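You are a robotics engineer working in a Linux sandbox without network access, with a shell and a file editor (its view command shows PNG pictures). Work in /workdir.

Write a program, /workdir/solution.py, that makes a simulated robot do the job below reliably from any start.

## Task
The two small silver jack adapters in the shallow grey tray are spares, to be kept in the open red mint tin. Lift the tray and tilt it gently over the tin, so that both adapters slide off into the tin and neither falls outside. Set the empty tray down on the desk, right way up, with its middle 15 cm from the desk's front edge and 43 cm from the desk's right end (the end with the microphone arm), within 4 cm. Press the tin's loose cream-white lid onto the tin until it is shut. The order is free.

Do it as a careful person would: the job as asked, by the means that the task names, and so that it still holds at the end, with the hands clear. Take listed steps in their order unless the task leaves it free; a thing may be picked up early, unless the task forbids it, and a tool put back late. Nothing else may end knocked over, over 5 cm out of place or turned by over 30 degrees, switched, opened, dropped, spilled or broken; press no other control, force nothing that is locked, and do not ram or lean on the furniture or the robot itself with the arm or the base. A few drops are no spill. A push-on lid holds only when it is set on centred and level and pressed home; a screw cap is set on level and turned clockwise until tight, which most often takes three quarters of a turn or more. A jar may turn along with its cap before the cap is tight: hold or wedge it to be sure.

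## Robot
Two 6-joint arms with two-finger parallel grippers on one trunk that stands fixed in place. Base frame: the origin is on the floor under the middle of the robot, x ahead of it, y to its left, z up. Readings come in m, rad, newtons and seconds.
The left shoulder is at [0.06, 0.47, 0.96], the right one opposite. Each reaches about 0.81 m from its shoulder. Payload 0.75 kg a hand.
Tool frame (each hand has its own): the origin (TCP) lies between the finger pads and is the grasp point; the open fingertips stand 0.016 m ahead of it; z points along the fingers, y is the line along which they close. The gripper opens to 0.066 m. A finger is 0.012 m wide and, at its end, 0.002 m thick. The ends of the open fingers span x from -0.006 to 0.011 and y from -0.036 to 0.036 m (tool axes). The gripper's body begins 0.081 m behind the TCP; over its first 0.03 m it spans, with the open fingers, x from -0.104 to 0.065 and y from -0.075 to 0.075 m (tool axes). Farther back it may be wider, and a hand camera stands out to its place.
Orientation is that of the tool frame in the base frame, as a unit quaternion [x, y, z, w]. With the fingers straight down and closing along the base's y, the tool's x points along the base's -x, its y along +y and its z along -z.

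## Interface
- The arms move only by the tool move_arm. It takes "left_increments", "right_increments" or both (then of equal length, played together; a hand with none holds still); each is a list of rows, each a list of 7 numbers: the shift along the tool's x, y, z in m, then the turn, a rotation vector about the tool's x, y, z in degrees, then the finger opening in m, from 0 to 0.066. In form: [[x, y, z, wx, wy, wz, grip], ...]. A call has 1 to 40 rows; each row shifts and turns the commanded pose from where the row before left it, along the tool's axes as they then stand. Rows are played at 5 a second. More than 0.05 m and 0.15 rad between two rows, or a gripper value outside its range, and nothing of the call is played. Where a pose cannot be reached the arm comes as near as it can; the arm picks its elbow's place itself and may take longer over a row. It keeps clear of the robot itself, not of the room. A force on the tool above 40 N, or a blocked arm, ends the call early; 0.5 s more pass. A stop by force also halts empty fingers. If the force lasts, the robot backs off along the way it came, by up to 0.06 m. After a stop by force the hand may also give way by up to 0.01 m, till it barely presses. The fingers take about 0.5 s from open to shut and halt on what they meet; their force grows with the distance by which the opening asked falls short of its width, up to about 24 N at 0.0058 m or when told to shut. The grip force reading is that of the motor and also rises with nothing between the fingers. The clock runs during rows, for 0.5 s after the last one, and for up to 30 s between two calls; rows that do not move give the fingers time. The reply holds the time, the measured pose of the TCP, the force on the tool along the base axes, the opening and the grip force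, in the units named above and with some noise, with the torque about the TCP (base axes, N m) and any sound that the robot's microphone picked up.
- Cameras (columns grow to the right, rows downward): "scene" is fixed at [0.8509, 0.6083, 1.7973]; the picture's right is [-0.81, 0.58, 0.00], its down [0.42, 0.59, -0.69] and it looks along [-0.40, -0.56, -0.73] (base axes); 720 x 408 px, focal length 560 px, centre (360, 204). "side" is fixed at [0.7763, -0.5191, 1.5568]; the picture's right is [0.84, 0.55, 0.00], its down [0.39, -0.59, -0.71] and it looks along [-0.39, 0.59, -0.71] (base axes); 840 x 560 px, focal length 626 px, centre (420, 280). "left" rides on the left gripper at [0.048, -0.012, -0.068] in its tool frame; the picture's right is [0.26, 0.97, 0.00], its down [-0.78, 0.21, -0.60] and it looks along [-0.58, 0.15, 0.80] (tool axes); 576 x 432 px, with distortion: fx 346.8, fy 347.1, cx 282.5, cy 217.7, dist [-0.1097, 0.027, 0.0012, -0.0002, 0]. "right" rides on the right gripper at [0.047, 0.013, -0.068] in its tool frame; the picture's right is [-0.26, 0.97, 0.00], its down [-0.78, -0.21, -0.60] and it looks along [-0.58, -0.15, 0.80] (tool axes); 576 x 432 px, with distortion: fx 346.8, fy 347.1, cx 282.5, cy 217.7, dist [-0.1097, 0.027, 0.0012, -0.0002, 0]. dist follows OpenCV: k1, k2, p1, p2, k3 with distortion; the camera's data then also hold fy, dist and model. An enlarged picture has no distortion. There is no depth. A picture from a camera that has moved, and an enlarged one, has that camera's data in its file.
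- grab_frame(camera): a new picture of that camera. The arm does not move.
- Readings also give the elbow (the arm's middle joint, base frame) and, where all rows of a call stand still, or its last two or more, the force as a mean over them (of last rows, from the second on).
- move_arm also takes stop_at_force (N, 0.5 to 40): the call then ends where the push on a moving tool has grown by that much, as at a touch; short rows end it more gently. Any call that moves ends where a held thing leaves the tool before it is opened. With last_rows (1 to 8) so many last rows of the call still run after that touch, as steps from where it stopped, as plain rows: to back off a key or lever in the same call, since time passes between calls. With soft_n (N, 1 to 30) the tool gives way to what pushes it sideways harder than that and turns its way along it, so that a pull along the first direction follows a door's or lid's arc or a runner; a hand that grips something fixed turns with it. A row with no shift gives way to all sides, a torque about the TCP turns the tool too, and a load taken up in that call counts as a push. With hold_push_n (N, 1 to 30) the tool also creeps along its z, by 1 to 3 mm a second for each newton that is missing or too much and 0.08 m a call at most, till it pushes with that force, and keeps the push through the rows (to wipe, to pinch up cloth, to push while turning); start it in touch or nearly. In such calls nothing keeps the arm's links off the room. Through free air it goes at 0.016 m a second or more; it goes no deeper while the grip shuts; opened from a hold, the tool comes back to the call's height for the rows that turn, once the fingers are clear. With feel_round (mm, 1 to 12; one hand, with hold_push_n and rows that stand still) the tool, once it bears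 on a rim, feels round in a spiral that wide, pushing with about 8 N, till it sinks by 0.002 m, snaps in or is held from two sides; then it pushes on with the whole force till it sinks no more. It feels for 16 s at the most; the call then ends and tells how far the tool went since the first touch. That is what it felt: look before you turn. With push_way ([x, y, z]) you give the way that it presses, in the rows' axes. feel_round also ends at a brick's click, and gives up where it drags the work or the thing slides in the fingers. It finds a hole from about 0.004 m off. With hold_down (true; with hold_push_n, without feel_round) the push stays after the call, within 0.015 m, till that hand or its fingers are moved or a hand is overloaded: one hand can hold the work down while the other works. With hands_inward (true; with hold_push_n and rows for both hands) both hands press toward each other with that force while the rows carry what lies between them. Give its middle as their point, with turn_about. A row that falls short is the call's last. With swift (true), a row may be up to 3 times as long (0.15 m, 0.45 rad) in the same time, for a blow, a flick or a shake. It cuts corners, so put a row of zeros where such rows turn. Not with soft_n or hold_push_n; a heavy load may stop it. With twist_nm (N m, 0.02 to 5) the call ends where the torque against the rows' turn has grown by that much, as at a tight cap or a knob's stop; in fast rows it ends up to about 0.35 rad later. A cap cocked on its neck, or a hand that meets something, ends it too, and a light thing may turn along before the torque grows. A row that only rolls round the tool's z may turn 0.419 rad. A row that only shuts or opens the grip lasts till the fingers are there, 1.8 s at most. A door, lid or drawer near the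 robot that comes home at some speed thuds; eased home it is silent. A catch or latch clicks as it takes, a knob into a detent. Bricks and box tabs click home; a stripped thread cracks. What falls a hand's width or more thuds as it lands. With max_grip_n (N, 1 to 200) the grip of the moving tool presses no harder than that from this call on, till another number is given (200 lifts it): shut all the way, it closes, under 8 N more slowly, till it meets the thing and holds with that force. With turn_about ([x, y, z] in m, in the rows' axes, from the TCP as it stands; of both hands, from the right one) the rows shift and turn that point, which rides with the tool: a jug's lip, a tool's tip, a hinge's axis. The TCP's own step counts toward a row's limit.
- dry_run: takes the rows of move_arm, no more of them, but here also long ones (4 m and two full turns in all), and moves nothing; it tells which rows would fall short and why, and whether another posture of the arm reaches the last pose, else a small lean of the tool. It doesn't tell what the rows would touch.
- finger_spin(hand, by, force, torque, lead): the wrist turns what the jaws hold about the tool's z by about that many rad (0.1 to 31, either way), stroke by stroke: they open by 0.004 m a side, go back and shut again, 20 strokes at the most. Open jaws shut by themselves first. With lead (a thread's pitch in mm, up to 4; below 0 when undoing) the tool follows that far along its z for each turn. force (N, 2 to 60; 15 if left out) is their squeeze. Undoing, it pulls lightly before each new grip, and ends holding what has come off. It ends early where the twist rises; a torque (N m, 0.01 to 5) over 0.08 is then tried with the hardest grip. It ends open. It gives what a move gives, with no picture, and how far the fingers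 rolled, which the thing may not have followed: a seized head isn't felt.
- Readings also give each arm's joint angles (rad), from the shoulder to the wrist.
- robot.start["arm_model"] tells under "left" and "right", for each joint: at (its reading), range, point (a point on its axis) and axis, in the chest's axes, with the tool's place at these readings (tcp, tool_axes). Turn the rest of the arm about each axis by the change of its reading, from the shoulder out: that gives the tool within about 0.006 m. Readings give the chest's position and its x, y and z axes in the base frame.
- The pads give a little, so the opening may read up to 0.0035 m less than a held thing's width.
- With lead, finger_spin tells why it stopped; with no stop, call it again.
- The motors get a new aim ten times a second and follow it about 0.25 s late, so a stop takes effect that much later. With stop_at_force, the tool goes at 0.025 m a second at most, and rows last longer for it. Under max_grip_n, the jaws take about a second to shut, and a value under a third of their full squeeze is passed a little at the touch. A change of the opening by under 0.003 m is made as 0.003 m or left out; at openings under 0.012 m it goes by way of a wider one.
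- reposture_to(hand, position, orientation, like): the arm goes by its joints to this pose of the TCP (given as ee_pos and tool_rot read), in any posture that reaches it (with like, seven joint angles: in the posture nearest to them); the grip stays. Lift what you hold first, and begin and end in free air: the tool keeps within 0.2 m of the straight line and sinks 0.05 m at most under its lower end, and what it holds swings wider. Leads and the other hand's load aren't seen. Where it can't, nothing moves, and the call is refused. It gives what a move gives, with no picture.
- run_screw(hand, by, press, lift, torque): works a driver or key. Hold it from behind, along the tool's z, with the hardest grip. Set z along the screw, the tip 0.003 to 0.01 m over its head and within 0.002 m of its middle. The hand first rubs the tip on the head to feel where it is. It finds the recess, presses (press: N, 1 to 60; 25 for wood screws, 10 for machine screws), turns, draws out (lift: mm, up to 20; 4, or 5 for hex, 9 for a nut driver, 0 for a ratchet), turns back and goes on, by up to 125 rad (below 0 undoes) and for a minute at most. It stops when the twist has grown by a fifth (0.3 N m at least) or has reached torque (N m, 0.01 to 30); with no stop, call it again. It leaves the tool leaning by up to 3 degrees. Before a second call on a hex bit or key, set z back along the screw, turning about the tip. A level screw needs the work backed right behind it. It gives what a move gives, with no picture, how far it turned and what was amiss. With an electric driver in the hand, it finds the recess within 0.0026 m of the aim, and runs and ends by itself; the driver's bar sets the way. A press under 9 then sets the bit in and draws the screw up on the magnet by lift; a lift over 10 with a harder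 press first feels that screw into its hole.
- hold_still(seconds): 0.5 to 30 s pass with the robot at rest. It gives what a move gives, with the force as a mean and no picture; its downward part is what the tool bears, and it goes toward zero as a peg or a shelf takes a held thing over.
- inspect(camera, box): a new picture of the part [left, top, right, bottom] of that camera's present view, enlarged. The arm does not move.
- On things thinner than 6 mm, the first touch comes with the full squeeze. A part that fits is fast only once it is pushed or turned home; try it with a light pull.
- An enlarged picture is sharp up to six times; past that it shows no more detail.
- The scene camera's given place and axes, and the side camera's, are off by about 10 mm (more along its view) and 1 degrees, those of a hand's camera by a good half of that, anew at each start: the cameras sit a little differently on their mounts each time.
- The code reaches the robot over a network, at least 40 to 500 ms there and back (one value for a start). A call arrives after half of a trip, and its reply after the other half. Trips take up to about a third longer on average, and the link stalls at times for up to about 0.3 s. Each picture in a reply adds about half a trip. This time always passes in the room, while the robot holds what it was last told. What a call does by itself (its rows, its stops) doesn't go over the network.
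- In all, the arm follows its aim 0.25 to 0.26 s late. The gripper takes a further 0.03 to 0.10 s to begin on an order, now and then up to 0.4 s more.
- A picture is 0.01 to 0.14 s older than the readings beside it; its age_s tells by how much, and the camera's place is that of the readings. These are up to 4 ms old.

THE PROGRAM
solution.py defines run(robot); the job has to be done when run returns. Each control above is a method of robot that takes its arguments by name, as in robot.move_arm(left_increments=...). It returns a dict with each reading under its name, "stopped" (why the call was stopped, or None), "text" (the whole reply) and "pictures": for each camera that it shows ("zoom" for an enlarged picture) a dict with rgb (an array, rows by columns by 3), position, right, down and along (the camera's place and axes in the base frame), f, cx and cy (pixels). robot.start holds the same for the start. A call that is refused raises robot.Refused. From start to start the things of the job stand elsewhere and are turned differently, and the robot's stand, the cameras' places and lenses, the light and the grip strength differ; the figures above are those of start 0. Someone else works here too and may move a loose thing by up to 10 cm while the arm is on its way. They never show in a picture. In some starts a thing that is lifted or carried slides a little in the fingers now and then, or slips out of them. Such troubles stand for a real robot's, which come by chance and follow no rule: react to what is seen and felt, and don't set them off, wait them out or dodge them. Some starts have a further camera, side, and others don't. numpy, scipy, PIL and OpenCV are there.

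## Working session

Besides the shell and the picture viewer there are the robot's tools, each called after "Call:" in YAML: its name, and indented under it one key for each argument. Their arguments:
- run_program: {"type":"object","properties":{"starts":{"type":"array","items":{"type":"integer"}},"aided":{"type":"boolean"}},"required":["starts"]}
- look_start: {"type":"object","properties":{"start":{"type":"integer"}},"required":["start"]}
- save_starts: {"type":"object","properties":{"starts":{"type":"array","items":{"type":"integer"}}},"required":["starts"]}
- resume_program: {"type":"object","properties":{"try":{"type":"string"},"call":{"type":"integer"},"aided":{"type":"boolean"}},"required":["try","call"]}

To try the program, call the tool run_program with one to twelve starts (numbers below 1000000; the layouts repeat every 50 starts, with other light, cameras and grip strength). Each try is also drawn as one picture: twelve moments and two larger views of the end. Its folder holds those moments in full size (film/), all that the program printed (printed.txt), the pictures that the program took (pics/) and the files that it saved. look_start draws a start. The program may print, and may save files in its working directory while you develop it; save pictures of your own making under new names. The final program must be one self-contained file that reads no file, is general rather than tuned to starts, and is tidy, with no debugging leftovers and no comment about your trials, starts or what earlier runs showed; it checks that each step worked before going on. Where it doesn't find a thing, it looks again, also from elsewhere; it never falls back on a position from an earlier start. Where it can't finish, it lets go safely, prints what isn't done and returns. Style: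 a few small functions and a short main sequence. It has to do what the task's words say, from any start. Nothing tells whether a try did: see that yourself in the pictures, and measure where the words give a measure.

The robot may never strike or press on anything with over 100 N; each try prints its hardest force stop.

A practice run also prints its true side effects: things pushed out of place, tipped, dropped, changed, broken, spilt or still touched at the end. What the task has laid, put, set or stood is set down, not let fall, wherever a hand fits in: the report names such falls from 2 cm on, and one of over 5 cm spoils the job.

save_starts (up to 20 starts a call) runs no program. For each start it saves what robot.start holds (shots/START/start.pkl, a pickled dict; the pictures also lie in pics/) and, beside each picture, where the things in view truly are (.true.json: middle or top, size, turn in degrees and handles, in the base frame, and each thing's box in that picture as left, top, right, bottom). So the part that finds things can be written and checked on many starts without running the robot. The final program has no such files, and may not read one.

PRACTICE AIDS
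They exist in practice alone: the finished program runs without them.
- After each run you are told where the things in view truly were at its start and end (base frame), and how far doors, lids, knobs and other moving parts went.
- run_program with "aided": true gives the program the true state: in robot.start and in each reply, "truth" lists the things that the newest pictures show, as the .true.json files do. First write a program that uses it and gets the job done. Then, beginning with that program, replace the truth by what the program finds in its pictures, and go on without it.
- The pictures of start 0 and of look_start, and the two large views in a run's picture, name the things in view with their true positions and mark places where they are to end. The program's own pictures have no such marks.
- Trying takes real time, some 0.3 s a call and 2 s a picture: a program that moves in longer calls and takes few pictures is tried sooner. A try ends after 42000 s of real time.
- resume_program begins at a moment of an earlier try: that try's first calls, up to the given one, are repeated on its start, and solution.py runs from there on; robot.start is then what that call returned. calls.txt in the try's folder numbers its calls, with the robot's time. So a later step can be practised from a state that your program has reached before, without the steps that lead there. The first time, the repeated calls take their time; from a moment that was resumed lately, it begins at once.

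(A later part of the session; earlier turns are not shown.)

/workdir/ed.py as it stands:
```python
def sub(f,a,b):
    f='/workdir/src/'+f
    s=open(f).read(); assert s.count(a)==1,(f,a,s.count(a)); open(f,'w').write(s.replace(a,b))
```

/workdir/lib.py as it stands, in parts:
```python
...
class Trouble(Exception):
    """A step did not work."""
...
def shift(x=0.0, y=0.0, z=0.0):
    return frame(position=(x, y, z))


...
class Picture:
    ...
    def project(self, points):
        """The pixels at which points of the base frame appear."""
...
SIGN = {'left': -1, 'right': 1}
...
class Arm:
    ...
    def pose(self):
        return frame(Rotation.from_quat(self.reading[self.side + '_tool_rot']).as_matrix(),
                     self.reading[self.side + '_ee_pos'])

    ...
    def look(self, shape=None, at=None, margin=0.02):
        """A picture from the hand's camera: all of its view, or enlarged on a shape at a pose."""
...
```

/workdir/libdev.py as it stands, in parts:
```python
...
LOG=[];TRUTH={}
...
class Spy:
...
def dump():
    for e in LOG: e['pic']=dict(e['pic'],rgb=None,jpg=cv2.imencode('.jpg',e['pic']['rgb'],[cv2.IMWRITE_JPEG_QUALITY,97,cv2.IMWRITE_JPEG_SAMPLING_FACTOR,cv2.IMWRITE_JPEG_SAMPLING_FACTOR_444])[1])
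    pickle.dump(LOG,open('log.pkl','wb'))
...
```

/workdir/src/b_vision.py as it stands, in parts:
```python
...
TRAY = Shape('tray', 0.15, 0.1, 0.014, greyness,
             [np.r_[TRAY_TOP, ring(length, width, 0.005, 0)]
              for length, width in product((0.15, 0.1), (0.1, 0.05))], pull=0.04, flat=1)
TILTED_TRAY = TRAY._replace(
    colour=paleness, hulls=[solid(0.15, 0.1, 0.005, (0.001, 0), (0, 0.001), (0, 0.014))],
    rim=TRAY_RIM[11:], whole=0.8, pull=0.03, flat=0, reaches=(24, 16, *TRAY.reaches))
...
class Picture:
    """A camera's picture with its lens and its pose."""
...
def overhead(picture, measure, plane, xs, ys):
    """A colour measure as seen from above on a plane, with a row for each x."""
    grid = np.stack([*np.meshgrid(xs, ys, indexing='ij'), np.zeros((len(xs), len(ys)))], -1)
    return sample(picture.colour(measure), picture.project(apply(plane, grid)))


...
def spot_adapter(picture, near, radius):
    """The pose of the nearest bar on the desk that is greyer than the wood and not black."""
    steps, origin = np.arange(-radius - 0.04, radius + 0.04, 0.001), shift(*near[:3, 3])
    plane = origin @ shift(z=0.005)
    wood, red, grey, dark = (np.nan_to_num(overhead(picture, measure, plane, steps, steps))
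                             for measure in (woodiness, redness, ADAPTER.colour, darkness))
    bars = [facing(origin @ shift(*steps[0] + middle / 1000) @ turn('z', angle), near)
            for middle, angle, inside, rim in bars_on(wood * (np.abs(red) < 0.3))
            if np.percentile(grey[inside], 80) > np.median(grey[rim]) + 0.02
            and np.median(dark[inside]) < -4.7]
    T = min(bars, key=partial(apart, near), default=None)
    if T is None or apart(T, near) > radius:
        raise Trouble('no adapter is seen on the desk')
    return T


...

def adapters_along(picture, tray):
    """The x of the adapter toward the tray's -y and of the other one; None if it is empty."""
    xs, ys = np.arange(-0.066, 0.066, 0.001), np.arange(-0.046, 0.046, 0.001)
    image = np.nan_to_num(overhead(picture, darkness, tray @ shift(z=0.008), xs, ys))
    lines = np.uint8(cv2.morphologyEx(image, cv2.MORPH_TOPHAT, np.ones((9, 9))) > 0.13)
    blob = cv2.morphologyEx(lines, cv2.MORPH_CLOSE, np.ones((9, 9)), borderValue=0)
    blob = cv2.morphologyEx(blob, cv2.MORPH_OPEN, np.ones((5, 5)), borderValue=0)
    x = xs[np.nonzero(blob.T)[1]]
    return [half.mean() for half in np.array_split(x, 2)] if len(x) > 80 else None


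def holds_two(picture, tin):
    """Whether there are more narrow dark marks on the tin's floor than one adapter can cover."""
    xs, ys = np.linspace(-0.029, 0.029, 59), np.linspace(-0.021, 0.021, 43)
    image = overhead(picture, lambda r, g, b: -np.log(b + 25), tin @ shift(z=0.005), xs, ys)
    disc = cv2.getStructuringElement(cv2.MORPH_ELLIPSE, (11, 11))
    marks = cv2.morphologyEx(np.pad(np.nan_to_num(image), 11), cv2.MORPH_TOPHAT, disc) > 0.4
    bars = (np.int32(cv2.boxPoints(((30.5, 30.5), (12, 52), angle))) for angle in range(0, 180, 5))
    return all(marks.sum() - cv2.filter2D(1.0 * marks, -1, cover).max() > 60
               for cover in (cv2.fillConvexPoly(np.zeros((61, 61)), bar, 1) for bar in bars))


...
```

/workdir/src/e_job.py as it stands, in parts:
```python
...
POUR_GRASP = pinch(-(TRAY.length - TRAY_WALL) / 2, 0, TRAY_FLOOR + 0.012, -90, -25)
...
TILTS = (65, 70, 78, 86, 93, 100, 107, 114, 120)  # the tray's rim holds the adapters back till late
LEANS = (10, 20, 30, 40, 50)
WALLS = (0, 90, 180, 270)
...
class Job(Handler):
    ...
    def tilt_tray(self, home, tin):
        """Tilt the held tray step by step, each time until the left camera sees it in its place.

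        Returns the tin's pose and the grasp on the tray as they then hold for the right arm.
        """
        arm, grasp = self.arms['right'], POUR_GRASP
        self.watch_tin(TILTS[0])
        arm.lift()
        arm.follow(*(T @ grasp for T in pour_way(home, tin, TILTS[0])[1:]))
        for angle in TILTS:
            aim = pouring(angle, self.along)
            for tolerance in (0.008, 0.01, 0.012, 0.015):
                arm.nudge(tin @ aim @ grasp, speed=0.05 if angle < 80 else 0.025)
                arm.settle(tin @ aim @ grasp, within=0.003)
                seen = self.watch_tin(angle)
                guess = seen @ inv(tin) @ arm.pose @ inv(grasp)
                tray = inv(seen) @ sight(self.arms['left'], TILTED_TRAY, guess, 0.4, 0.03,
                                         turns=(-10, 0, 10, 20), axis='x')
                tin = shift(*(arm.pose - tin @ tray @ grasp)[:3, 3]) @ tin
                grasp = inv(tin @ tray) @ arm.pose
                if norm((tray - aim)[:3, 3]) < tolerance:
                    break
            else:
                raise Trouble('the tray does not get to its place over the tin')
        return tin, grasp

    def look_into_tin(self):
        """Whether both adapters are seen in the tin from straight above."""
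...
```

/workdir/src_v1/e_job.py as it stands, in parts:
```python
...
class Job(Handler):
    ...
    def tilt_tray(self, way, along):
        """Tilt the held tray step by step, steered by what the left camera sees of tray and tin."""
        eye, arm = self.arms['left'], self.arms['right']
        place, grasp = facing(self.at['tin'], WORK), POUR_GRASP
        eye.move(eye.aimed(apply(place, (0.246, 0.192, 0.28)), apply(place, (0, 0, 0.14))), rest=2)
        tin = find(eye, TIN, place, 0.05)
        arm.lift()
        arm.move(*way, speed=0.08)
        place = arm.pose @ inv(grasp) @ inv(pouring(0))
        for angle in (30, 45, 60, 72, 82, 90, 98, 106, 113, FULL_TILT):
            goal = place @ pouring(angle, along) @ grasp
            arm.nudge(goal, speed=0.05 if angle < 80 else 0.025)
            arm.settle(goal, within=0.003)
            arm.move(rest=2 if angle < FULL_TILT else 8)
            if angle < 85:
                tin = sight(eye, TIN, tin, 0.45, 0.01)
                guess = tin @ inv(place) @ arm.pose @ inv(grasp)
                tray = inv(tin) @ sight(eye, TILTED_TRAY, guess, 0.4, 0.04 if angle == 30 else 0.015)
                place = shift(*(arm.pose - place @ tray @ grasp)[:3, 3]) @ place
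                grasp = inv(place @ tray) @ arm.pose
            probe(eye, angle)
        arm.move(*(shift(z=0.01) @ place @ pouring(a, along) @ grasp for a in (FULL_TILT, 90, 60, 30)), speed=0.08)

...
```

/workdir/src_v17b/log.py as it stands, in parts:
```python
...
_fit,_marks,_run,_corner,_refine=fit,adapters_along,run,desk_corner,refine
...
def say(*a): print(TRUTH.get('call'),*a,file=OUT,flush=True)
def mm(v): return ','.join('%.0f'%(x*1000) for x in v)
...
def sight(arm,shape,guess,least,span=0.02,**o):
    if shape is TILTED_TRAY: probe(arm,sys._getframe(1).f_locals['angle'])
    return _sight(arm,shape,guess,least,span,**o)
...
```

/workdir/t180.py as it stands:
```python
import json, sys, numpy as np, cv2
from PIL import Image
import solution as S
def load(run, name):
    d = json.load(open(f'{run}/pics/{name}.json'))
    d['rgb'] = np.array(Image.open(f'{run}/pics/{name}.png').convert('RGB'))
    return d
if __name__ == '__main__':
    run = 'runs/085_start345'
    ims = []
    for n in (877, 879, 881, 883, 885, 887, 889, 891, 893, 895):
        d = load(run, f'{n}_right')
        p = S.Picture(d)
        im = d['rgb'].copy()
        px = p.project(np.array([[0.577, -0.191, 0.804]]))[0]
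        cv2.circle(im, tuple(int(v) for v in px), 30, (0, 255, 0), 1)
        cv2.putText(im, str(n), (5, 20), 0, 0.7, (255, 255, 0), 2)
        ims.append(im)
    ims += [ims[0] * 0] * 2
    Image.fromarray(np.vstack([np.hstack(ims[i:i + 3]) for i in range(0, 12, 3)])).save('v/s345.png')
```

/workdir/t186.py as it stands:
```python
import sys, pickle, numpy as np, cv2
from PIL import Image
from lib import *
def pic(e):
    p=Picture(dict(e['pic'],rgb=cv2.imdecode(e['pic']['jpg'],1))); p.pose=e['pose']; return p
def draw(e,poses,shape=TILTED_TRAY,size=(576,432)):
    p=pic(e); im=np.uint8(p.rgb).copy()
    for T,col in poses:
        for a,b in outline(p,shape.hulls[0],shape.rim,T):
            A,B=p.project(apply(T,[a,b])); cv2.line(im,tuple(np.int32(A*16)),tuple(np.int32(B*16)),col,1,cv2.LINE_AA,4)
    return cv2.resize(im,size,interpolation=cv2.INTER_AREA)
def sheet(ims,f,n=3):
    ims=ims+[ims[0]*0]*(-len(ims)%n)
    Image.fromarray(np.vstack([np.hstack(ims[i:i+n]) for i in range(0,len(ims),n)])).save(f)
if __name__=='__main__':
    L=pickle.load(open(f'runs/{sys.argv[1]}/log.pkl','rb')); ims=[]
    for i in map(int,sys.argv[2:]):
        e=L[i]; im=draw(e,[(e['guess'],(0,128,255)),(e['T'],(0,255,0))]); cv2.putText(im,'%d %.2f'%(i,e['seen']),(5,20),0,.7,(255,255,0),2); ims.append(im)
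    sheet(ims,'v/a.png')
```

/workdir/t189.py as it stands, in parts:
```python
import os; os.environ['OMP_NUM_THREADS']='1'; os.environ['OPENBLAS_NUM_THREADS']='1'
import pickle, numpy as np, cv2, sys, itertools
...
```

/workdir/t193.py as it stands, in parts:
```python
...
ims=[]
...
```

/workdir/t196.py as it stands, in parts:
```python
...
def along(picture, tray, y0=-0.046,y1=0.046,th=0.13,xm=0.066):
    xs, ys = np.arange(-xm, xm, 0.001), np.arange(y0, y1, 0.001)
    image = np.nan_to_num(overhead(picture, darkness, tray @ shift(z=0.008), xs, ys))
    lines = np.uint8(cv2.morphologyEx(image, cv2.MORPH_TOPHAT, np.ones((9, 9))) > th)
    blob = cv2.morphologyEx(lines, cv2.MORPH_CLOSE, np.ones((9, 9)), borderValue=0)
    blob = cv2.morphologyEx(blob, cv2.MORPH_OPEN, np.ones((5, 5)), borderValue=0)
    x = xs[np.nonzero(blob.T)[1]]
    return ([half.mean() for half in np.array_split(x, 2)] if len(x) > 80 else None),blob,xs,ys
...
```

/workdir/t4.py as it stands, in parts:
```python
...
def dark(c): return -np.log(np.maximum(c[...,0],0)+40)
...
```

```bash
cd /workdir && cat > t197.py <<'EOF'
from t196 import *
P=[pic(d) for d in D]
def span(picture, tray, y0=0.02,y1=0.053,th=0.2,xm=0.07):
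    a,blob,xs,ys=along(picture,tray,y0,y1,th,xm)
    n,lab,st,_=cv2.connectedComponentsWithStats(blob)
    keep=np.isin(lab,[k for k in range(1,n) if st[k,4]>60])
    x=xs[np.nonzero(keep)[0]]
    return (x.min(),x.max()) if len(x)>80 else None,blob,xs,ys
for kw in (dict(),dict(th=0.3),dict(th=0.15),dict(y1=0.056),dict(xm=0.066)):
    for lo,hi in((68,75),(75,84)):
        E=[];W=[]
        for d,p in zip(D,P):
            if not lo<=d['tilt']<hi: continue
            a=span(p,d['T'],**kw)[0]; t=np.sort(d['A'][:,0])
            if a is None: continue
            E.append([1000*(a[0]-t[0]),1000*(a[1]-t[1]),1000*(a[1]-a[0]),1000*(t[1]-t[0])])
            if t[1]-t[0]>.035: W.append((d['run'][:3]+d['run'][9:],*[int(v) for v in E[-1]]))
        E=np.array(E); m=np.median(E,0); n=E[:,3]<35
        print(kw,lo,len(E),'lo %.1f hi %.1f'%tuple(m[:2]),'outliers',(abs(E[:,:2]-m[:2])>8).sum(0),'narrow extents',np.percentile(E[n,2],[50,95,100]).round(),W if lo==75 else '')
EOF
python3 t197.py
```

```text
{} 68 164 lo -25.9 hi 28.4 outliers [34  1] narrow extents [83. 93. 99.] 
{} 75 156 lo -25.6 hi 27.5 outliers [20  0] narrow extents [81. 87. 92.] [('057104', -25, 29, 108, 52), ('057104', -25, 33, 112, 52), ('061100', -9, 28, 87, 49), ('063136', -30, 27, 96, 37), ('063138', -19, 29, 92, 43), ('074200', -27, 26, 105, 51), ('075136', -36, 19, 108, 51)]
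{'th': 0.3} 68 164 lo -14.6 hi 27.3 outliers [118   2] narrow extents [64. 83. 85.] 
{'th': 0.3} 75 156 lo -14.5 hi 26.4 outliers [89  0] narrow extents [68. 83. 87.] [('057104', -18, 29, 101, 52), ('057104', -23, 32, 109, 52), ('061100', -5, 27, 82, 49), ('063136', -9, 26, 74, 37), ('063138', -18, 29, 91, 43), ('074200', -22, 25, 99, 51), ('075136', -23, 19, 95, 51)]
{'th': 0.15} 68 164 lo -27.4 hi 28.9 outliers [38  1] narrow extents [ 85. 101. 106.] 
{'th': 0.15} 75 156 lo -27.4 hi 28.2 outliers [7 2] narrow extents [84. 90. 97.] [('057104', -25, 30, 109, 52), ('057104', -25, 33, 112, 52), ('061100', -14, 29, 93, 49), ('063136', -30, 28, 97, 37), ('063138', -22, 29, 95, 43), ('074200', -27, 26, 105, 51), ('075136', -44, 19, 116, 51)]
{'y1': 0.056} 68 164 lo -27.0 hi 28.4 outliers [31  1] narrow extents [84. 93. 99.] 
{'y1': 0.056} 75 156 lo -29.6 hi 27.5 outliers [5 0] narrow extents [85. 90. 92.] [('057104', -25, 29, 108, 52), ('057104', -25, 33, 112, 52), ('061100', -9, 28, 87, 49), ('063136', -30, 27, 96, 37), ('063138', -24, 29, 97, 43), ('074200', -30, 26, 108, 51), ('075136', -36, 19, 108, 51)]
{'xm': 0.066} 68 164 lo -25.9 hi 28.3 outliers [34  1] narrow extents [ 83.  93. 103.] 
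{'xm': 0.066} 75 156 lo -25.6 hi 27.4 outliers [20  1] narrow extents [81. 87. 92.] [('057104', -21, 29, 104, 52), ('057104', -21, 33, 108, 52), ('061100', -8, 28, 86, 49), ('063136', -26, 27, 92, 37), ('063138', -19, 25, 88, 43), ('074200', -27, 26, 105, 51), ('075136', -36, 15, 104, 51)]
```

```bash
cd /workdir && cat > e1.py <<'EOF'
from ed import sub
s=open('src/b_vision.py').read()
a=s.index('def adapters_along'); b=s.index('def holds_two')
new='''def dark_marks(picture, tray, ys, contrast):
    """The x of each square mm of the tray that adapters cover, in the order of the ys."""
    xs = np.arange(-0.066, 0.066, 0.001)
    image = np.nan_to_num(overhead(picture, darkness, tray @ shift(z=0.008), xs, ys))
    lines = np.uint8(cv2.morphologyEx(image, cv2.MORPH_TOPHAT, np.ones((9, 9))) > contrast)
    blob = cv2.morphologyEx(lines, cv2.MORPH_CLOSE, np.ones((9, 9)), borderValue=0)
    blob = cv2.morphologyEx(blob, cv2.MORPH_OPEN, np.ones((5, 5)), borderValue=0)
    return xs[np.nonzero(blob.T)[1]]


def adapters_along(picture, tray):
    """The x of the adapter toward the tray's -y and of the other one; None if it is empty."""
    x = dark_marks(picture, tray, np.arange(-0.046, 0.046, 0.001), 0.13)
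    return [half.mean() for half in np.array_split(x, 2)] if len(x) > 80 else None


def end_to_end(picture, tray):
    """Twice the x between adapters that lie end to end at a tilted tray's lip, or else None."""
    x = dark_marks(picture, tray, np.arange(0.02, 0.056, 0.001), 0.2)
    return [x.mean()] * 2 if len(x) > 80 and np.ptp(np.percentile(x, (5, 95))) > 0.083 else None


'''
open('src/b_vision.py','w').write(s[:a]+new+s[b:])
EOF
python3 e1.py; cat src/[a-z]_*.py > lib.py; cat > t198.py <<'EOF'
import pickle
from lib import *
from t186 import pic
D=[d for d in pickle.load(open('tiltad.pkl','rb')) if 72<d['tilt']<90 and len(d['A'])>=1 and d['run']!='086_start200']
for lo,hi in((72,82),(82,90)):
    N=[];W=[]
    for d in D:
        if not lo<=d['tilt']<hi: continue
        x=dark_marks(pic(d),d['T'],np.arange(0.02, 0.056, 0.001),0.2); t=d['A'][:,0]
        if len(x)<=80: continue
        w=np.ptp(np.percentile(x,(5,95)))*1000
        if np.ptp(t)>.035: W.append((d['run'][:3]+d['run'][9:],'sep',int(np.ptp(t)*1000),'w',int(w),'off',int(1000*(x.mean()-t.mean()))))
        else: N.append(w)
    print(lo,len(N),np.percentile(N,[50,95,99,100]).round(),W)
EOF
python3 t198.py; cat src/exp24.py | head -40; grep -n "took tray\|STEP\|STOP" runs/074_start200/trace.txt runs/057_start104/trace.txt | cut -c1-140
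```

```text
72 142 [71. 75. 76. 76.] [('057104', 'sep', 52, 'w', 93, 'off', 3), ('061100', 'sep', 49, 'w', 79, 'off', 8), ('061100', 'sep', 49, 'w', 79, 'off', 4), ('063136', 'sep', 37, 'w', 80, 'off', 7), ('063138', 'sep', 43, 'w', 80, 'off', 7), ('074200', 'sep', 51, 'w', 96, 'off', 0), ('075136', 'sep', 51, 'w', 89, 'off', -8)]
82 150 [71. 75. 76. 77.] [('057104', 'sep', 52, 'w', 94, 'off', 11), ('057104', 'sep', 52, 'w', 91, 'off', 10), ('05779', 'sep', 38, 'w', 80, 'off', 10), ('05779', 'sep', 38, 'w', 79, 'off', 10), ('061100', 'sep', 48, 'w', 80, 'off', 6), ('063136', 'sep', 37, 'w', 80, 'off', 8), ('063138', 'sep', 42, 'w', 83, 'off', 6), ('074200', 'sep', 51, 'w', 96, 'off', 4), ('075136', 'sep', 51, 'w', 83, 'off', -2)]

import sys,traceback,time
_fit,_marks,_run,_corner,_refine=fit,adapters_along,run,desk_corner,refine
OUT=open('trace.txt','w')
def say(*a): print(TRUTH.get('call'),*a,file=OUT,flush=True)
def mm(v): return ','.join('%.0f'%(x*1000) for x in v)
def show(T): return mm(T[:3,3])+'/'+','.join('%.0f'%a for a in Rotation.from_matrix(T[:3,:3]).as_euler('xyz',degrees=True))
def fit(picture,shape,guess,span=0.02,turns=(0,),axis='z',sway=0.08,hidden=None,shown=0.2):
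    T,q=_fit(picture,shape,guess,span,turns,axis,sway,hidden,shown)
    f=sys._getframe(3);tag=f.f_code.co_name if f.f_code.co_name!='find' else f.f_back.f_code.co_name
    name='tilted' if shape is TILTED_TRAY else shape.name
    keep(tag,picture,T=T,shape=name,seen=q,guess=guess,span=span,turns=turns,sway=sway,hidden=hidden,call=TRUTH['call'])
    try: t=true(shape.name);e='E %s/%.0f'%(mm(apply(T,(0,0,shape.height/2))-apply(t,(0,0,shape.height/2))),heading(inv(facing(t,T))@T))
    except Exception: e=''
    say('#%d'%(len(LOG)-1),tag,name,'%.2f'%q,show(T),'G',mm((T-guess)[:3,3]),e)
    return T,q
_fingers=fit_fingers
def fit_fingers(picture,tool,opening):
    T,q=_fingers(picture,tool,opening)
    keep('cal',picture,seen=q,tool=T);say('#%d'%(len(LOG)-1),'cal %.2f'%q,mm((inv(picture.pose)@tool-inv(picture.pose)@T)[:3,3]))
    return T,q
def probe(eye,angle):
    t=eye.robot.grab_frame(camera='left').get('truth')
    if not t: return
    g=lambda n:[x for x in t if x['name']==n]
    if not(g('mint tin') and g('badge blank tray')): return
    tin=facing(true('tin',t),WORK);tr_=g('badge blank tray')[0];th=tr_['tilt'];c=apply(inv(tin),tr_['centre']);R=turn('x',-th)
    lip=c+apply(R,(0,.0475,.007));low=c[2]+min(apply(R,(0,.05,.007))[2],apply(R,(0,.05,-.007))[2])-.07
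    say('POUR',angle,th,'tin',mm(tin[:2,3]),'lip',mm(lip[:2]),'gap',mm([low]),'ad',[mm(apply(inv(tin),x['centre'])) for x in g('jack adapter')])
_bar=spot_adapter
def spot_adapter(picture,near,radius):
    try: T=_bar(picture,near,radius)
    except Trouble: keep('bar',picture);say('#%d'%(len(LOG)-1),'bar none');raise
    keep('bar',picture,T=T,shape='adapter');say('#%d'%(len(LOG)-1),'bar',show(T));return T
def adapters_along(picture,tray):
    m=_marks(picture,tray);keep('marks',picture,T=tray,shape='tray',seen=m[0] if m else 0);say('#%d'%(len(LOG)-1),'marks',m and mm(m));return m
_below=reddish_below
def reddish_below(picture,lid):
    r=_below(picture,lid);keep('below',picture,T=lid,shape='lid',seen=r);say('#%d'%(len(LOG)-1),'below',r);return r
_red=red_unchanged
runs/074_start200/trace.txt:19:39 ==== STEP survey True [('tin', '623,44,800', 93), ('lid', '500,100,800', -90)]
runs/074_start200/trace.txt:27:60 took tray right lean 20 to 490,-301,800/0,0,65
runs/074_start200/trace.txt:28:65 STOP right elbow 85 stopped in row 7 (right hand): the held thing left the tool; the commanded pose 
runs/074_start200/trace.txt:37:92 took tray right lean 20 to 490,-301,800/0,0,65
runs/074_start200/trace.txt:61:200 took tray right lean 25 to 477,-13,947/-65,0,86
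runs/074_start200/trace.txt:63:206 STOP right elbow 108 stopped in row 8 (right hand): the held thing left the tool; the commanded pose 
runs/074_start200/trace.txt:97:282 took tray right lean 25 to 476,-13,947/-65,0,86
runs/074_start200/trace.txt:139:390 ==== STEP fill_tin True [('tin', '430,-6,800', 86), ('lid', '500,100,800', -90)]
runs/074_start200/trace.txt:143:394 ==== STEP place_tray True [('tin', '430,-6,800', 86), ('lid', '500,100,800', -90)]
runs/074_start200/trace.txt:160:458 ==== STEP shut_tin True [('tin', '429,-3,800', 86), ('lid', '429,-3,870', -95)]
runs/074_start200/trace.txt:169:494 ==== STEP return_tin True [('tin', '621,46,800', 114), ('lid', '621,46,870', -67)]
runs/057_start104/trace.txt:14:33 ==== STEP survey True [('tin', '514,35,800', 129), ('lid', '400,100,800', -90)]
runs/057_start104/trace.txt:22:52 took tray right lean 20 to 393,-305,800/0,0,65
runs/057_start104/trace.txt:38:117 took tray right lean 25 to 478,-44,947/-65,0,84
runs/057_start104/trace.txt:40:125 STOP right elbow 138 stopped in row 5 (right hand): the held thing left the tool; the commanded pose 
runs/057_start104/trace.txt:56:160 took tray right lean 20 to 393,-305,800/0,0,65
runs/057_start104/trace.txt:57:163 STOP right elbow 107 stopped in row 5 (right hand): the held thing left the tool; the commanded pose 
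runs/057_start104/trace.txt:72:197 took tray right lean 20 to 393,-305,800/0,0,65
runs/057_start104/trace.txt:83:242 took tray right lean 25 to 480,-43,947/-65,0,85
runs/057_start104/trace.txt:124:346 ==== STEP fill_tin True [('tin', '431,-21,800', 91), ('lid', '400,100,800', -90)]
runs/057_start104/trace.txt:128:350 ==== STEP place_tray True [('tin', '431,-21,800', 91), ('lid', '400,100,800', -90)]
runs/057_start104/trace.txt:147:419 ==== STEP shut_tin True [('tin', '430,-22,800', 90), ('lid', '430,-22,870', -89)]
runs/057_start104/trace.txt:155:449 ==== STEP return_tin True [('tin', '529,24,800', 127), ('lid', '529,24,870', -52)]
```

```bash
cd /workdir && cat > e1.py <<'EOF'
from ed import sub
sub('b_vision.py','> 0.083 else','> 0.082 else')
sub('e_job.py','''        arm, grasp = self.arms['right'], POUR_GRASP
''','''        arm, eye, grasp = self.arms['right'], self.arms['left'], POUR_GRASP
''')
sub('e_job.py',"sight(self.arms['left'], TILTED_TRAY,","sight(eye, TILTED_TRAY,")
sub('e_job.py','''                raise Trouble('the tray does not get to its place over the tin')
''','''                raise Trouble('the tray does not get to its place over the tin')
            if angle == AT_LIP:
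                self.along = end_to_end(eye.look(TRAY, seen @ tray), seen @ tray) or self.along
''')
sub('e_job.py','''LEANS = (''','''AT_LIP = 78  # the tilt at which they have come to rest against it
LEANS = (''')
EOF
python3 e1.py; cat >> src/log.py <<'EOF'
_e2e=end_to_end
def end_to_end(picture,tray):
    r=_e2e(picture,tray);x=dark_marks(picture,tray,np.arange(0.02,0.056,0.001),0.2)
    keep('e2e',picture,T=tray,shape='tray',seen=0);say('#%d'%(len(LOG)-1),'E2E',r and mm(r),len(x) and mm([np.ptp(np.percentile(x,(5,95)))]));return r
EOF
cp src/log.py src/res.py; cat >> src/res.py <<'EOF'
def run(robot):
    s=Spy(robot)
    for side in SIGN:
        r=robot.hold_still(seconds=0.5)
        try: robot.reposture_to(hand=side,position=r[side+'_ee_pos'],orientation=r[side+'_tool_rot'],like=r[side+'_joint angles'])
        except robot.Refused as e: print(e)
    r=robot.hold_still(seconds=0.5);r['pictures']={h:s.grab_frame(camera=h)['pictures'][h] for h in SIGN};s.grab_frame(camera='scene')
    s.start=r
    try: _run(s)
    finally: dump()
EOF
./mk.sh res; sed -n '/^074/p' /dev/null; sed -n 228,236p runs/074_start200/calls.txt; sed -n 64,96p runs/074_start200/trace.txt | cut -c1-120 | grep -n "marks\|examine tin"; sed -n 72,83p runs/057_start104/trace.txt | cut -c1-120
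```

```text
228 312.7 s grab_frame
229 316.0 s move_arm
230 316.1 s grab_frame
231 320.8 s move_arm
232 320.9 s grab_frame
233 321.2 s inspect
234 323.9 s inspect
235 327.3 s move_arm
236 327.4 s grab_frame
13:234 #50 marks 0,35
26:258 #62 marks -0,34
28:263 #63 examine tin 0.98 433,-10,794/0,1,86 G -3,6,-6 E 2,-2,-6/-0
197 took tray right lean 20 to 393,-305,800/0,0,65
209 touch right 2,0,-0 9
215 #46 examine tray 0.76 390,-303,790/-0,3,66 G -0,-4,-10 E 4,-6,-10/1
216 #47 marks 2,4
216 TRAY miss 0,4,0/0,0,1 true 146,433
221 #48 examine tin 0.95 437,-39,799/-4,-1,85 G -10,13,-1 E 2,-17,-1/-5
225 #49 pour tin 0.99 443,-28,785/-0,3,91 G 4,-1,-15 E 10,-5,-15/1
228 #50 examine tray 0.77 390,-304,790/-0,3,66 G 0,-6,-10 E 4,-6,-10/1
230 #51 take tray 0.33 384,-305,781/-0,3,66 G -6,-2,-9 E -2,-8,-19/1
241 touch right 0,1,-9 11
242 grip right 0.0023
242 took tray right lean 25 to 480,-43,947/-65,0,85
```

Call:
resume_program:
  try: "074_start200"
  call: 258
  aided: true

```text
start 200: the program ran to its end; ended at 725 s after 303 calls; force stops 0; side effects: red tin was pushed out of place; picture: runs/087_start200/film.png
truly, at the start (base frame, m): badge blank tray middle [0.5, -0.18, 0.807], turned -90.0 degrees; mint tin middle [0.623, 0.044, 0.835], turned 93.0 degrees; jack adapter middle [0.5, -0.196, 0.809], turned -90.0 degrees; jack adapter middle [0.509, -0.171, 0.809], turned -90.0 degrees; studio desk top [0.52, -0.01, 0.8], turned -90.0 degrees; microphone boom middle [0.522, -0.336, 1.223], turned to 45.0 degrees (shut -5.0, open 45.0); mint tin lid middle [0.5, 0.1, 0.806], turned -90.0 degrees; headphones middle [0.521, 0.344, 0.842], turned -70.0 degrees
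truly, at the end (base frame, m): badge blank tray middle [0.487, -0.305, 0.807], turned -114.0 degrees; mint tin middle [0.425, -0.006, 0.835], turned 86.0 degrees; jack adapter middle [0.431, -0.006, 0.808], turned 100.0 degrees; jack adapter middle [0.418, -0.011, 0.808], turned 102.0 degrees; studio desk top [0.52, -0.01, 0.8], turned -90.0 degrees; headphones middle [0.521, 0.344, 0.842], turned -70.0 degrees; mint tin lid middle [0.425, -0.006, 0.876], turned -94.0 degrees; right arrow key middle [0.367, -0.091, 0.678], slid to -0.0 (shut 0.0, open 0.002); microphone arm middle [0.394, -0.629, 0.965], turned to -20.0 degrees (shut -20.0, open 80.0); down arrow key middle [0.367, -0.072, 0.678], slid to -0.0 (shut 0.0, open 0.002); microphone boom middle [0.522, -0.336, 1.223], turned to 45.0 degrees (shut -5.0, open 45.0); up arrow key middle [0.387, -0.072, 0.678], slid to -0.0 (shut 0.0, open 0.002); headphone lead middle [0.496, 0.523, 0.808]; left arrow key middle [0.367, -0.052, 0.678], slid to -0.0 (shut 0.0, open 0.002); computer mouse middle [0.44, -0.48, 0.679], turned -98.0 degrees; right shift key middle [0.391, -0.006, 0.678], slid to -0.0 (shut 0.0, open 0.002)
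truly, parts that move: microphone boom turns from -5 (shut) to 45 (open) degrees: 45 at the start, 45 to 45 on the way, 45 at the end; left alt key slides from 0 (shut) to 2 (open) mm: -0 at the start, -0 to -0 on the way, -0 at the end; function key slides from 0 (shut) to 2 (open) mm: -0 at the start, -0 to -0 on the way, -0 at the end; left control key slides from 0 (shut) to 2 (open) mm: -0 at the start, -0 to -0 on the way, -0 at the end; space bar slides from 0 (shut) to 2 (open) mm: -0 at the start, -0 to -0 on the way, -0 at the end; right alt key slides from 0 (shut) to 2 (open) mm: -0 at the start, -0 to -0 on the way, -0 at the end; right arrow key slides from 0 (shut) to 2 (open) mm: -0 at the start, -0 to -0 on the way, -0 at the end; down arrow key slides from 0 (shut) to 2 (open) mm: -0 at the start, -0 to -0 on the way, -0 at the end
The job is done.
```

Call:
resume_program:
  try: "057_start104"
  call: 216
  aided: true

```text
start 104: the program ran to its end; ended at 761 s after 353 calls; force stops 0; side effects: none; picture: runs/088_start104/film.png
truly, at the start (base frame, m): badge blank tray middle [0.4, -0.18, 0.807], turned -90.0 degrees; mint tin middle [0.514, 0.035, 0.835], turned 129.0 degrees; jack adapter middle [0.4, -0.196, 0.809], turned -90.0 degrees; jack adapter middle [0.409, -0.171, 0.809], turned -90.0 degrees; studio desk top [0.42, -0.01, 0.8], turned -90.0 degrees; microphone boom middle [0.422, -0.336, 1.223], turned to 45.0 degrees (shut -5.0, open 45.0); mint tin lid middle [0.4, 0.1, 0.806], turned -90.0 degrees; gate pedal footswitch middle [0.566, -0.192, 0.847], slid to -0.0 (shut 0.0, open 0.004); headphones middle [0.421, 0.345, 0.842], turned -70.0 degrees; preamp power switch middle [0.632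, -0.29, 0.911], turned to 38.0 degrees (shut 0.0, open 38.0); chorus pedal footswitch middle [0.596, -0.117, 0.847], slid to -0.0 (shut 0.0, open 0.004); preamp phantom switch middle [0.632, -0.335, 0.902], turned to -0.0 degrees (shut 0.0, open 38.0); gate pedal middle [0.6, -0.195, 0.82], turned -95.0 degrees; gate pedal depth knob middle [0.633, -0.213, 0.848], turned to 108.0 degrees (shut 0.0, open 270.0); pick box lid middle [0.62, -0.035, 0.849], turned -78.0 degrees; gate pedal level knob middle [0.635, -0.183, 0.848], turned to 108.0 degrees (shut 0.0, open 270.0)
truly, at the end (base frame, m): badge blank tray middle [0.383, -0.293, 0.807], turned -114.0 degrees; mint tin middle [0.431, -0.02, 0.835], turned 90.0 degrees; jack adapter middle [0.435, -0.045, 0.827], turned 106.0 degrees; jack adapter middle [0.443, -0.018, 0.808], turned 95.0 degrees; studio desk top [0.42, -0.01, 0.8], turned -90.0 degrees; headphones middle [0.421, 0.345, 0.842], turned -70.0 degrees; microphone boom middle [0.422, -0.336, 1.223], turned to 45.0 degrees (shut -5.0, open 45.0); headphone lead middle [0.395, 0.523, 0.808]; mint tin lid middle [0.431, -0.02, 0.876], turned -85.0 degrees; right arrow key middle [0.267, -0.091, 0.678], slid to -0.0 (shut 0.0, open 0.002); down arrow key middle [0.267, -0.072, 0.678], slid to -0.0 (shut 0.0, open 0.002); microphone arm middle [0.295, -0.629, 0.965], turned to -20.0 degrees (shut -20.0, open 80.0); left arrow key middle [0.267, -0.052, 0.678], slid to -0.0 (shut 0.0, open 0.002); gate pedal footswitch middle [0.566, -0.192, 0.847], slid to -0.0 (shut 0.0, open 0.004); space bar middle [0.267, 0.11, 0.678], slid to -0.0 (shut 0.0, open 0.002); right control key middle [0.267, 0.004, 0.678], slid to -0.0 (shut 0.0, open 0.002)
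truly, parts that move: microphone boom turns from -5 (shut) to 45 (open) degrees: 45 at the start, 45 to 45 on the way, 45 at the end; gate pedal footswitch slides from 0 (shut) to 4 (open) mm: -0 at the start, -0 to -0 on the way, -0 at the end; preamp power switch turns from 0 (shut) to 38 (open) degrees: 38 at the start, 38 to 38 on the way, 38 at the end; chorus pedal footswitch slides from 0 (shut) to 4 (open) mm: -0 at the start, -0 to -0 on the way, -0 at the end; preamp phantom switch turns from 0 (shut) to 38 (open) degrees: -0 at the start, -0 to -0 on the way, -0 at the end; gate pedal depth knob turns from 0 (shut) to 270 (open) degrees: 108 at the start, 108 to 108 on the way, 108 at the end; gate pedal level knob turns from 0 (shut) to 270 (open) degrees: 108 at the start, 108 to 108 on the way, 108 at the end; monitor controller mono switch turns from 0 (shut) to 38 (open) degrees: -0 at the start, -0 to -0 on the way, -0 at the end
Trouble: the adapters are not both seen in the tin.
All steps are done, but the adapters could not both be made out in the tin.
```

```bash
cd /workdir; for r in 087_start200 088_start104; do echo "== $r"; grep "POUR\|E2E\|marks\|rings\|SOUND\|bar [0-9]\|tilted" runs/$r/trace.txt | cut -c1-125; done
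```

```text
== 087_start200
32 #14 marks -0,34
54 #22 marks -1,34
95 POUR 65 66 tin 431,-7 lip 5,-10 gap 41 ad ['-15,-17,123', '33,-20,120']
96 #29 tilt_tray tilted 0.73 477,-11,958/-67,4,84 G 0,14,15 E 4,-5,0/-0
101 POUR 65 63 tin 431,-7 lip -10,-6 gap 24 ad ['-28,-14,105', '20,-15,104']
102 #31 tilt_tray tilted 0.63 474,-24,939/-61,1,87 G -2,0,-2 E 3,-5,1/1
107 POUR 70 72 tin 431,-7 lip -7,-10 gap 26 ad ['-24,-17,106', '23,-18,106']
108 #33 tilt_tray tilted 0.63 472,-22,944/-69,1,85 G -0,2,1 E 3,-5,0/1
116 POUR 78 80 tin 431,-7 lip -3,-10 gap 22 ad ['-21,-17,101', '27,-18,101']
117 #35 tilt_tray tilted 0.73 464,-13,943/-82,1,85 G -3,7,5 E 1,-1,2/0
122 POUR 78 75 tin 431,-7 lip -12,-10 gap 15 ad ['-30,-16,95', '18,-17,94']
123 #37 tilt_tray tilted 0.70 467,-27,935/-77,1,86 G 1,-6,-2 E 2,-6,1/1
124 #38 E2E 10,10 95
132 POUR 86 85 tin 431,-7 lip -5,-8 gap 14 ad ['-23,-15,92', '25,-15,92']
133 #40 tilt_tray tilted 0.71 459,-20,934/-85,1,86 G -1,4,2 E 2,-7,1/1
140 POUR 93 93 tin 431,-7 lip -10,-9 gap 9 ad ['-28,-11,86', '19,-13,85']
141 #42 tilt_tray tilted 0.69 454,-14,927/-95,1,86 G -7,7,2 E 3,5,-3/1
147 POUR 93 91 tin 431,-7 lip -18,-16 gap 7 ad ['-37,-19,84', '11,-19,84']
148 #44 tilt_tray tilted 0.67 465,-25,924/-92,1,86 G 4,-3,-1 E 6,3,-4/1
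156 POUR 100 95 tin 431,-7 lip -11,-6 gap 6 ad ['-29,-9,83', '19,-9,83']
157 #46 tilt_tray tilted 0.74 453,-18,922/-95,-1,88 G -1,1,-5 E 7,1,-4/1
163 POUR 107 108 tin 431,-7 lip -10,-11 gap 12 ad ['-27,-11,90', '21,-13,91']
164 #48 tilt_tray tilted 0.80 449,-18,930/-107,-0,86 G -1,1,0 E 9,-0,-4/1
172 POUR 114 114 tin 430,-4 lip -12,-11 gap 9 ad ['4,-6,8', '-2,5,8']
173 #50 tilt_tray tilted 0.83 444,-18,925/-113,0,87 G 2,-3,-1 E 10,-1,-5/1
179 POUR 120 121 tin 430,-4 lip -9,-9 gap 12 ad ['4,-6,8', '-2,5,8']
180 #52 tilt_tray tilted 0.82 437,-15,925/-120,0,88 G 1,-1,-1 E 11,-3,-6/1
201 #54 marks None
207 #56 rings True
212 #58 marks None
269 SOUND heard: snap
== 088_start104
26 #10 marks -1,-6
48 #18 marks 1,-4
90 POUR 65 63 tin 432,-22 lip -5,-7 gap 35 ad ['-31,-15,115', '20,-14,117']
91 #25 tilt_tray tilted 0.77 463,-46,951/-68,-4,86 G -5,-2,5 E -11,-19,0/-5
99 POUR 70 69 tin 432,-22 lip -1,-10 gap 25 ad ['-28,-17,105', '24,-18,105']
100 #27 tilt_tray tilted 0.79 463,-41,943/-74,-2,85 G 0,-0,-2 E -10,-17,0/-4
105 POUR 78 77 tin 432,-22 lip -4,-10 gap 16 ad ['-32,-17,96', '19,-17,95']
106 #29 tilt_tray tilted 0.69 457,-42,936/-83,-1,85 G -1,1,-3 E -10,-15,0/-5
107 #30 E2E -1,-1 93
115 POUR 86 84 tin 432,-22 lip -6,-13 gap 9 ad ['-34,-19,87', '18,-20,87']
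116 #32 tilt_tray tilted 0.73 453,-43,930/-90,-2,85 G 1,-1,3 E -11,-14,1/-4
124 POUR 93 92 tin 432,-21 lip -5,-13 gap 2 ad ['-35,-15,81', '17,-17,78']
125 #34 tilt_tray tilted 0.71 448,-52,928/-95,0,83 G 4,-4,-8 E -9,-25,6/-5
131 POUR 93 94 tin 432,-21 lip -2,-10 gap 11 ad ['-30,-14,89', '21,-15,88']
132 #36 tilt_tray tilted 0.71 443,-50,937/-98,-1,83 G 0,-4,2 E -10,-26,6/-6
140 POUR 100 101 tin 432,-21 lip -1,-13 gap 10 ad ['-29,-17,88', '23,-17,87']
141 #38 tilt_tray tilted 0.69 442,-51,936/-104,-1,83 G 4,-4,-3 E -8,-28,5/-7
148 POUR 107 110 tin 432,-21 lip 1,-13 gap 9 ad ['-25,-3,27', '2,-11,8']
149 #40 tilt_tray tilted 0.74 435,-48,934/-112,-1,85 G 4,-3,-3 E -7,-27,4/-6
156 POUR 114 116 tin 432,-21 lip 5,-9 gap 13 ad ['-25,-3,27', '2,-11,8']
157 #42 tilt_tray tilted 0.78 426,-43,937/-119,-1,84 G 1,0,-0 E -6,-27,3/-6
165 POUR 120 122 tin 432,-21 lip 1,-10 gap 15 ad ['-25,-3,27', '2,-11,8']
166 #44 tilt_tray tilted 0.73 422,-47,938/-125,-2,84 G 1,-1,1 E -7,-26,3/-5
187 #46 marks None
193 #48 rings False
197 #50 rings False
202 #52 rings False
228 #64 marks None
230 #65 bar 468,-191,800/0,0,94
246 #73 marks None
250 #75 marks None
262 #78 rings False
266 #80 rings False
271 #82 rings False
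333 SOUND heard: snap
```

```bash
cd /workdir && sed -n '/#64/,/#73/p' runs/088_start104/trace.txt | cut -c1-100; cat > t199.py <<'EOF'
import pickle,numpy as np,cv2
from lib import *
from t186 import pic,sheet
L=pickle.load(open('runs/088_start104/log.pkl','rb')); ims=[]
for i in (65,66,48):
    e=L[i];p=pic(e);im=np.uint8(p.rgb).copy()
    if i!=48: cv2.circle(im,tuple(np.int32(p.project(L[65]['T'][None,:3,3])[0])),28,(0,255,0),1)
    ims.append(cv2.resize(im,(576,432)))
sheet(ims,'v/a.png')
EOF
python3 t199.py
```

```text
228 #64 marks None
228 TRAY miss 3,4,0/0,0,2 true 143,437
230 #65 bar 468,-191,800/0,0,94
232 #66 bar none
234 #67 bar none
236 #68 bar none
238 #69 bar none
240 #70 bar none
242 #71 bar none
245 #72 examine tray 0.74 387,-299,790/-0,3,67 G 0,-6,-10 E 4,-6,-10/1
246 #73 marks None
```

View /workdir/v/a.png

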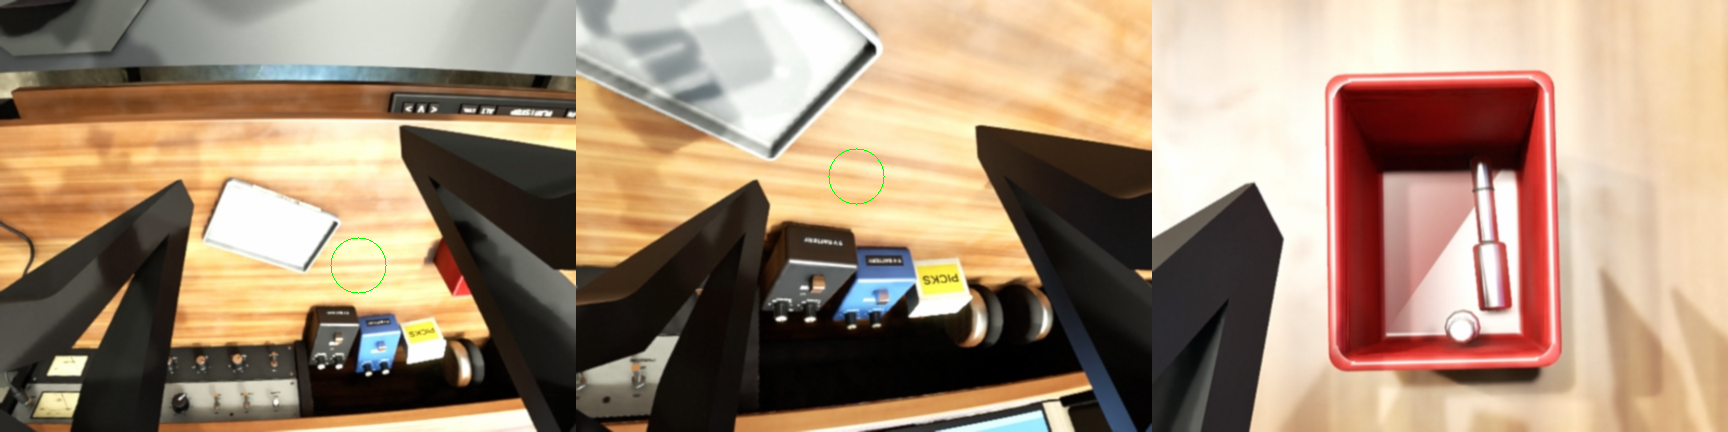

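```bash
cd /workdir && cat > e1.py <<'EOF'
from ed import sub
sub('b_vision.py','''    """The pose of the nearest bar on the desk that is greyer than the wood and not black."""''',
'''    """The pose of the nearest grey bar on the desk that is neither black nor overexposed."""''')
sub('b_vision.py','and np.median(dark[inside]) < -4.7]','and -5.62 < np.median(dark[inside]) < -4.7]')
EOF
python3 e1.py; cat src/[a-z]_*.py > lib.py; cat > t200.py <<'EOF'
import os; os.environ['OMP_NUM_THREADS']='1'
import glob, pickle, numpy as np, cv2
cv2.setNumThreads(1)
from PIL import Image
from lib import *
from t180 import load
from t186 import sheet
from multiprocessing import Pool
def job(f):
    r,n=f.split('/pics/'); p=Picture(load(r,n[:-4]))
    try: T=spot_adapter(p,shift(0.47,-0.15,0.8),0.25)
    except Trouble: return None
    s=np.arange(-.04,.04,.001)
    im=np.ascontiguousarray(np.uint8(np.dstack([np.nan_to_num(overhead(p,lambda r,g,b,k=k:(r,g,b)[k],shift(*T[:3,3])@shift(z=.005),s,s)) for k in range(3)])))
    im=np.vstack([im,np.zeros((24,80,3),np.uint8)]); cv2.putText(im,r[5:8]+'/'+r[14:],(0,90),0,.35,(255,255,0)); cv2.putText(im,'%s z%.2f'%(n.split('_')[0],p.pose[2,3]),(0,101),0,.35,(255,255,0))
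    return r,im
if __name__=='__main__':
    F=sorted(glob.glob('runs/08[2-8]*/pics/*_right.png')+glob.glob('runs/076*/pics/*_right.png'))
    with Pool(2) as P: R=[x for x in P.map(job,F,8) if x]
    real=[im for r,im in R if r.endswith('085_start345')]; false=[im for r,im in R if not r.endswith('085_start345')]
    print(len(F),'pictures; hits in the spilled try',len(real),'; elsewhere',len(false))
    sheet(false[:88] or real[:1],'v/a.png',22)
EOF
time python3 t200.py; python3 t184.py
```

```text
1511 pictures; hits in the spilled try 113 ; elsewhere 5
28
real	1m20.930s
user	2m2.144s
sys	0m33.851s
```

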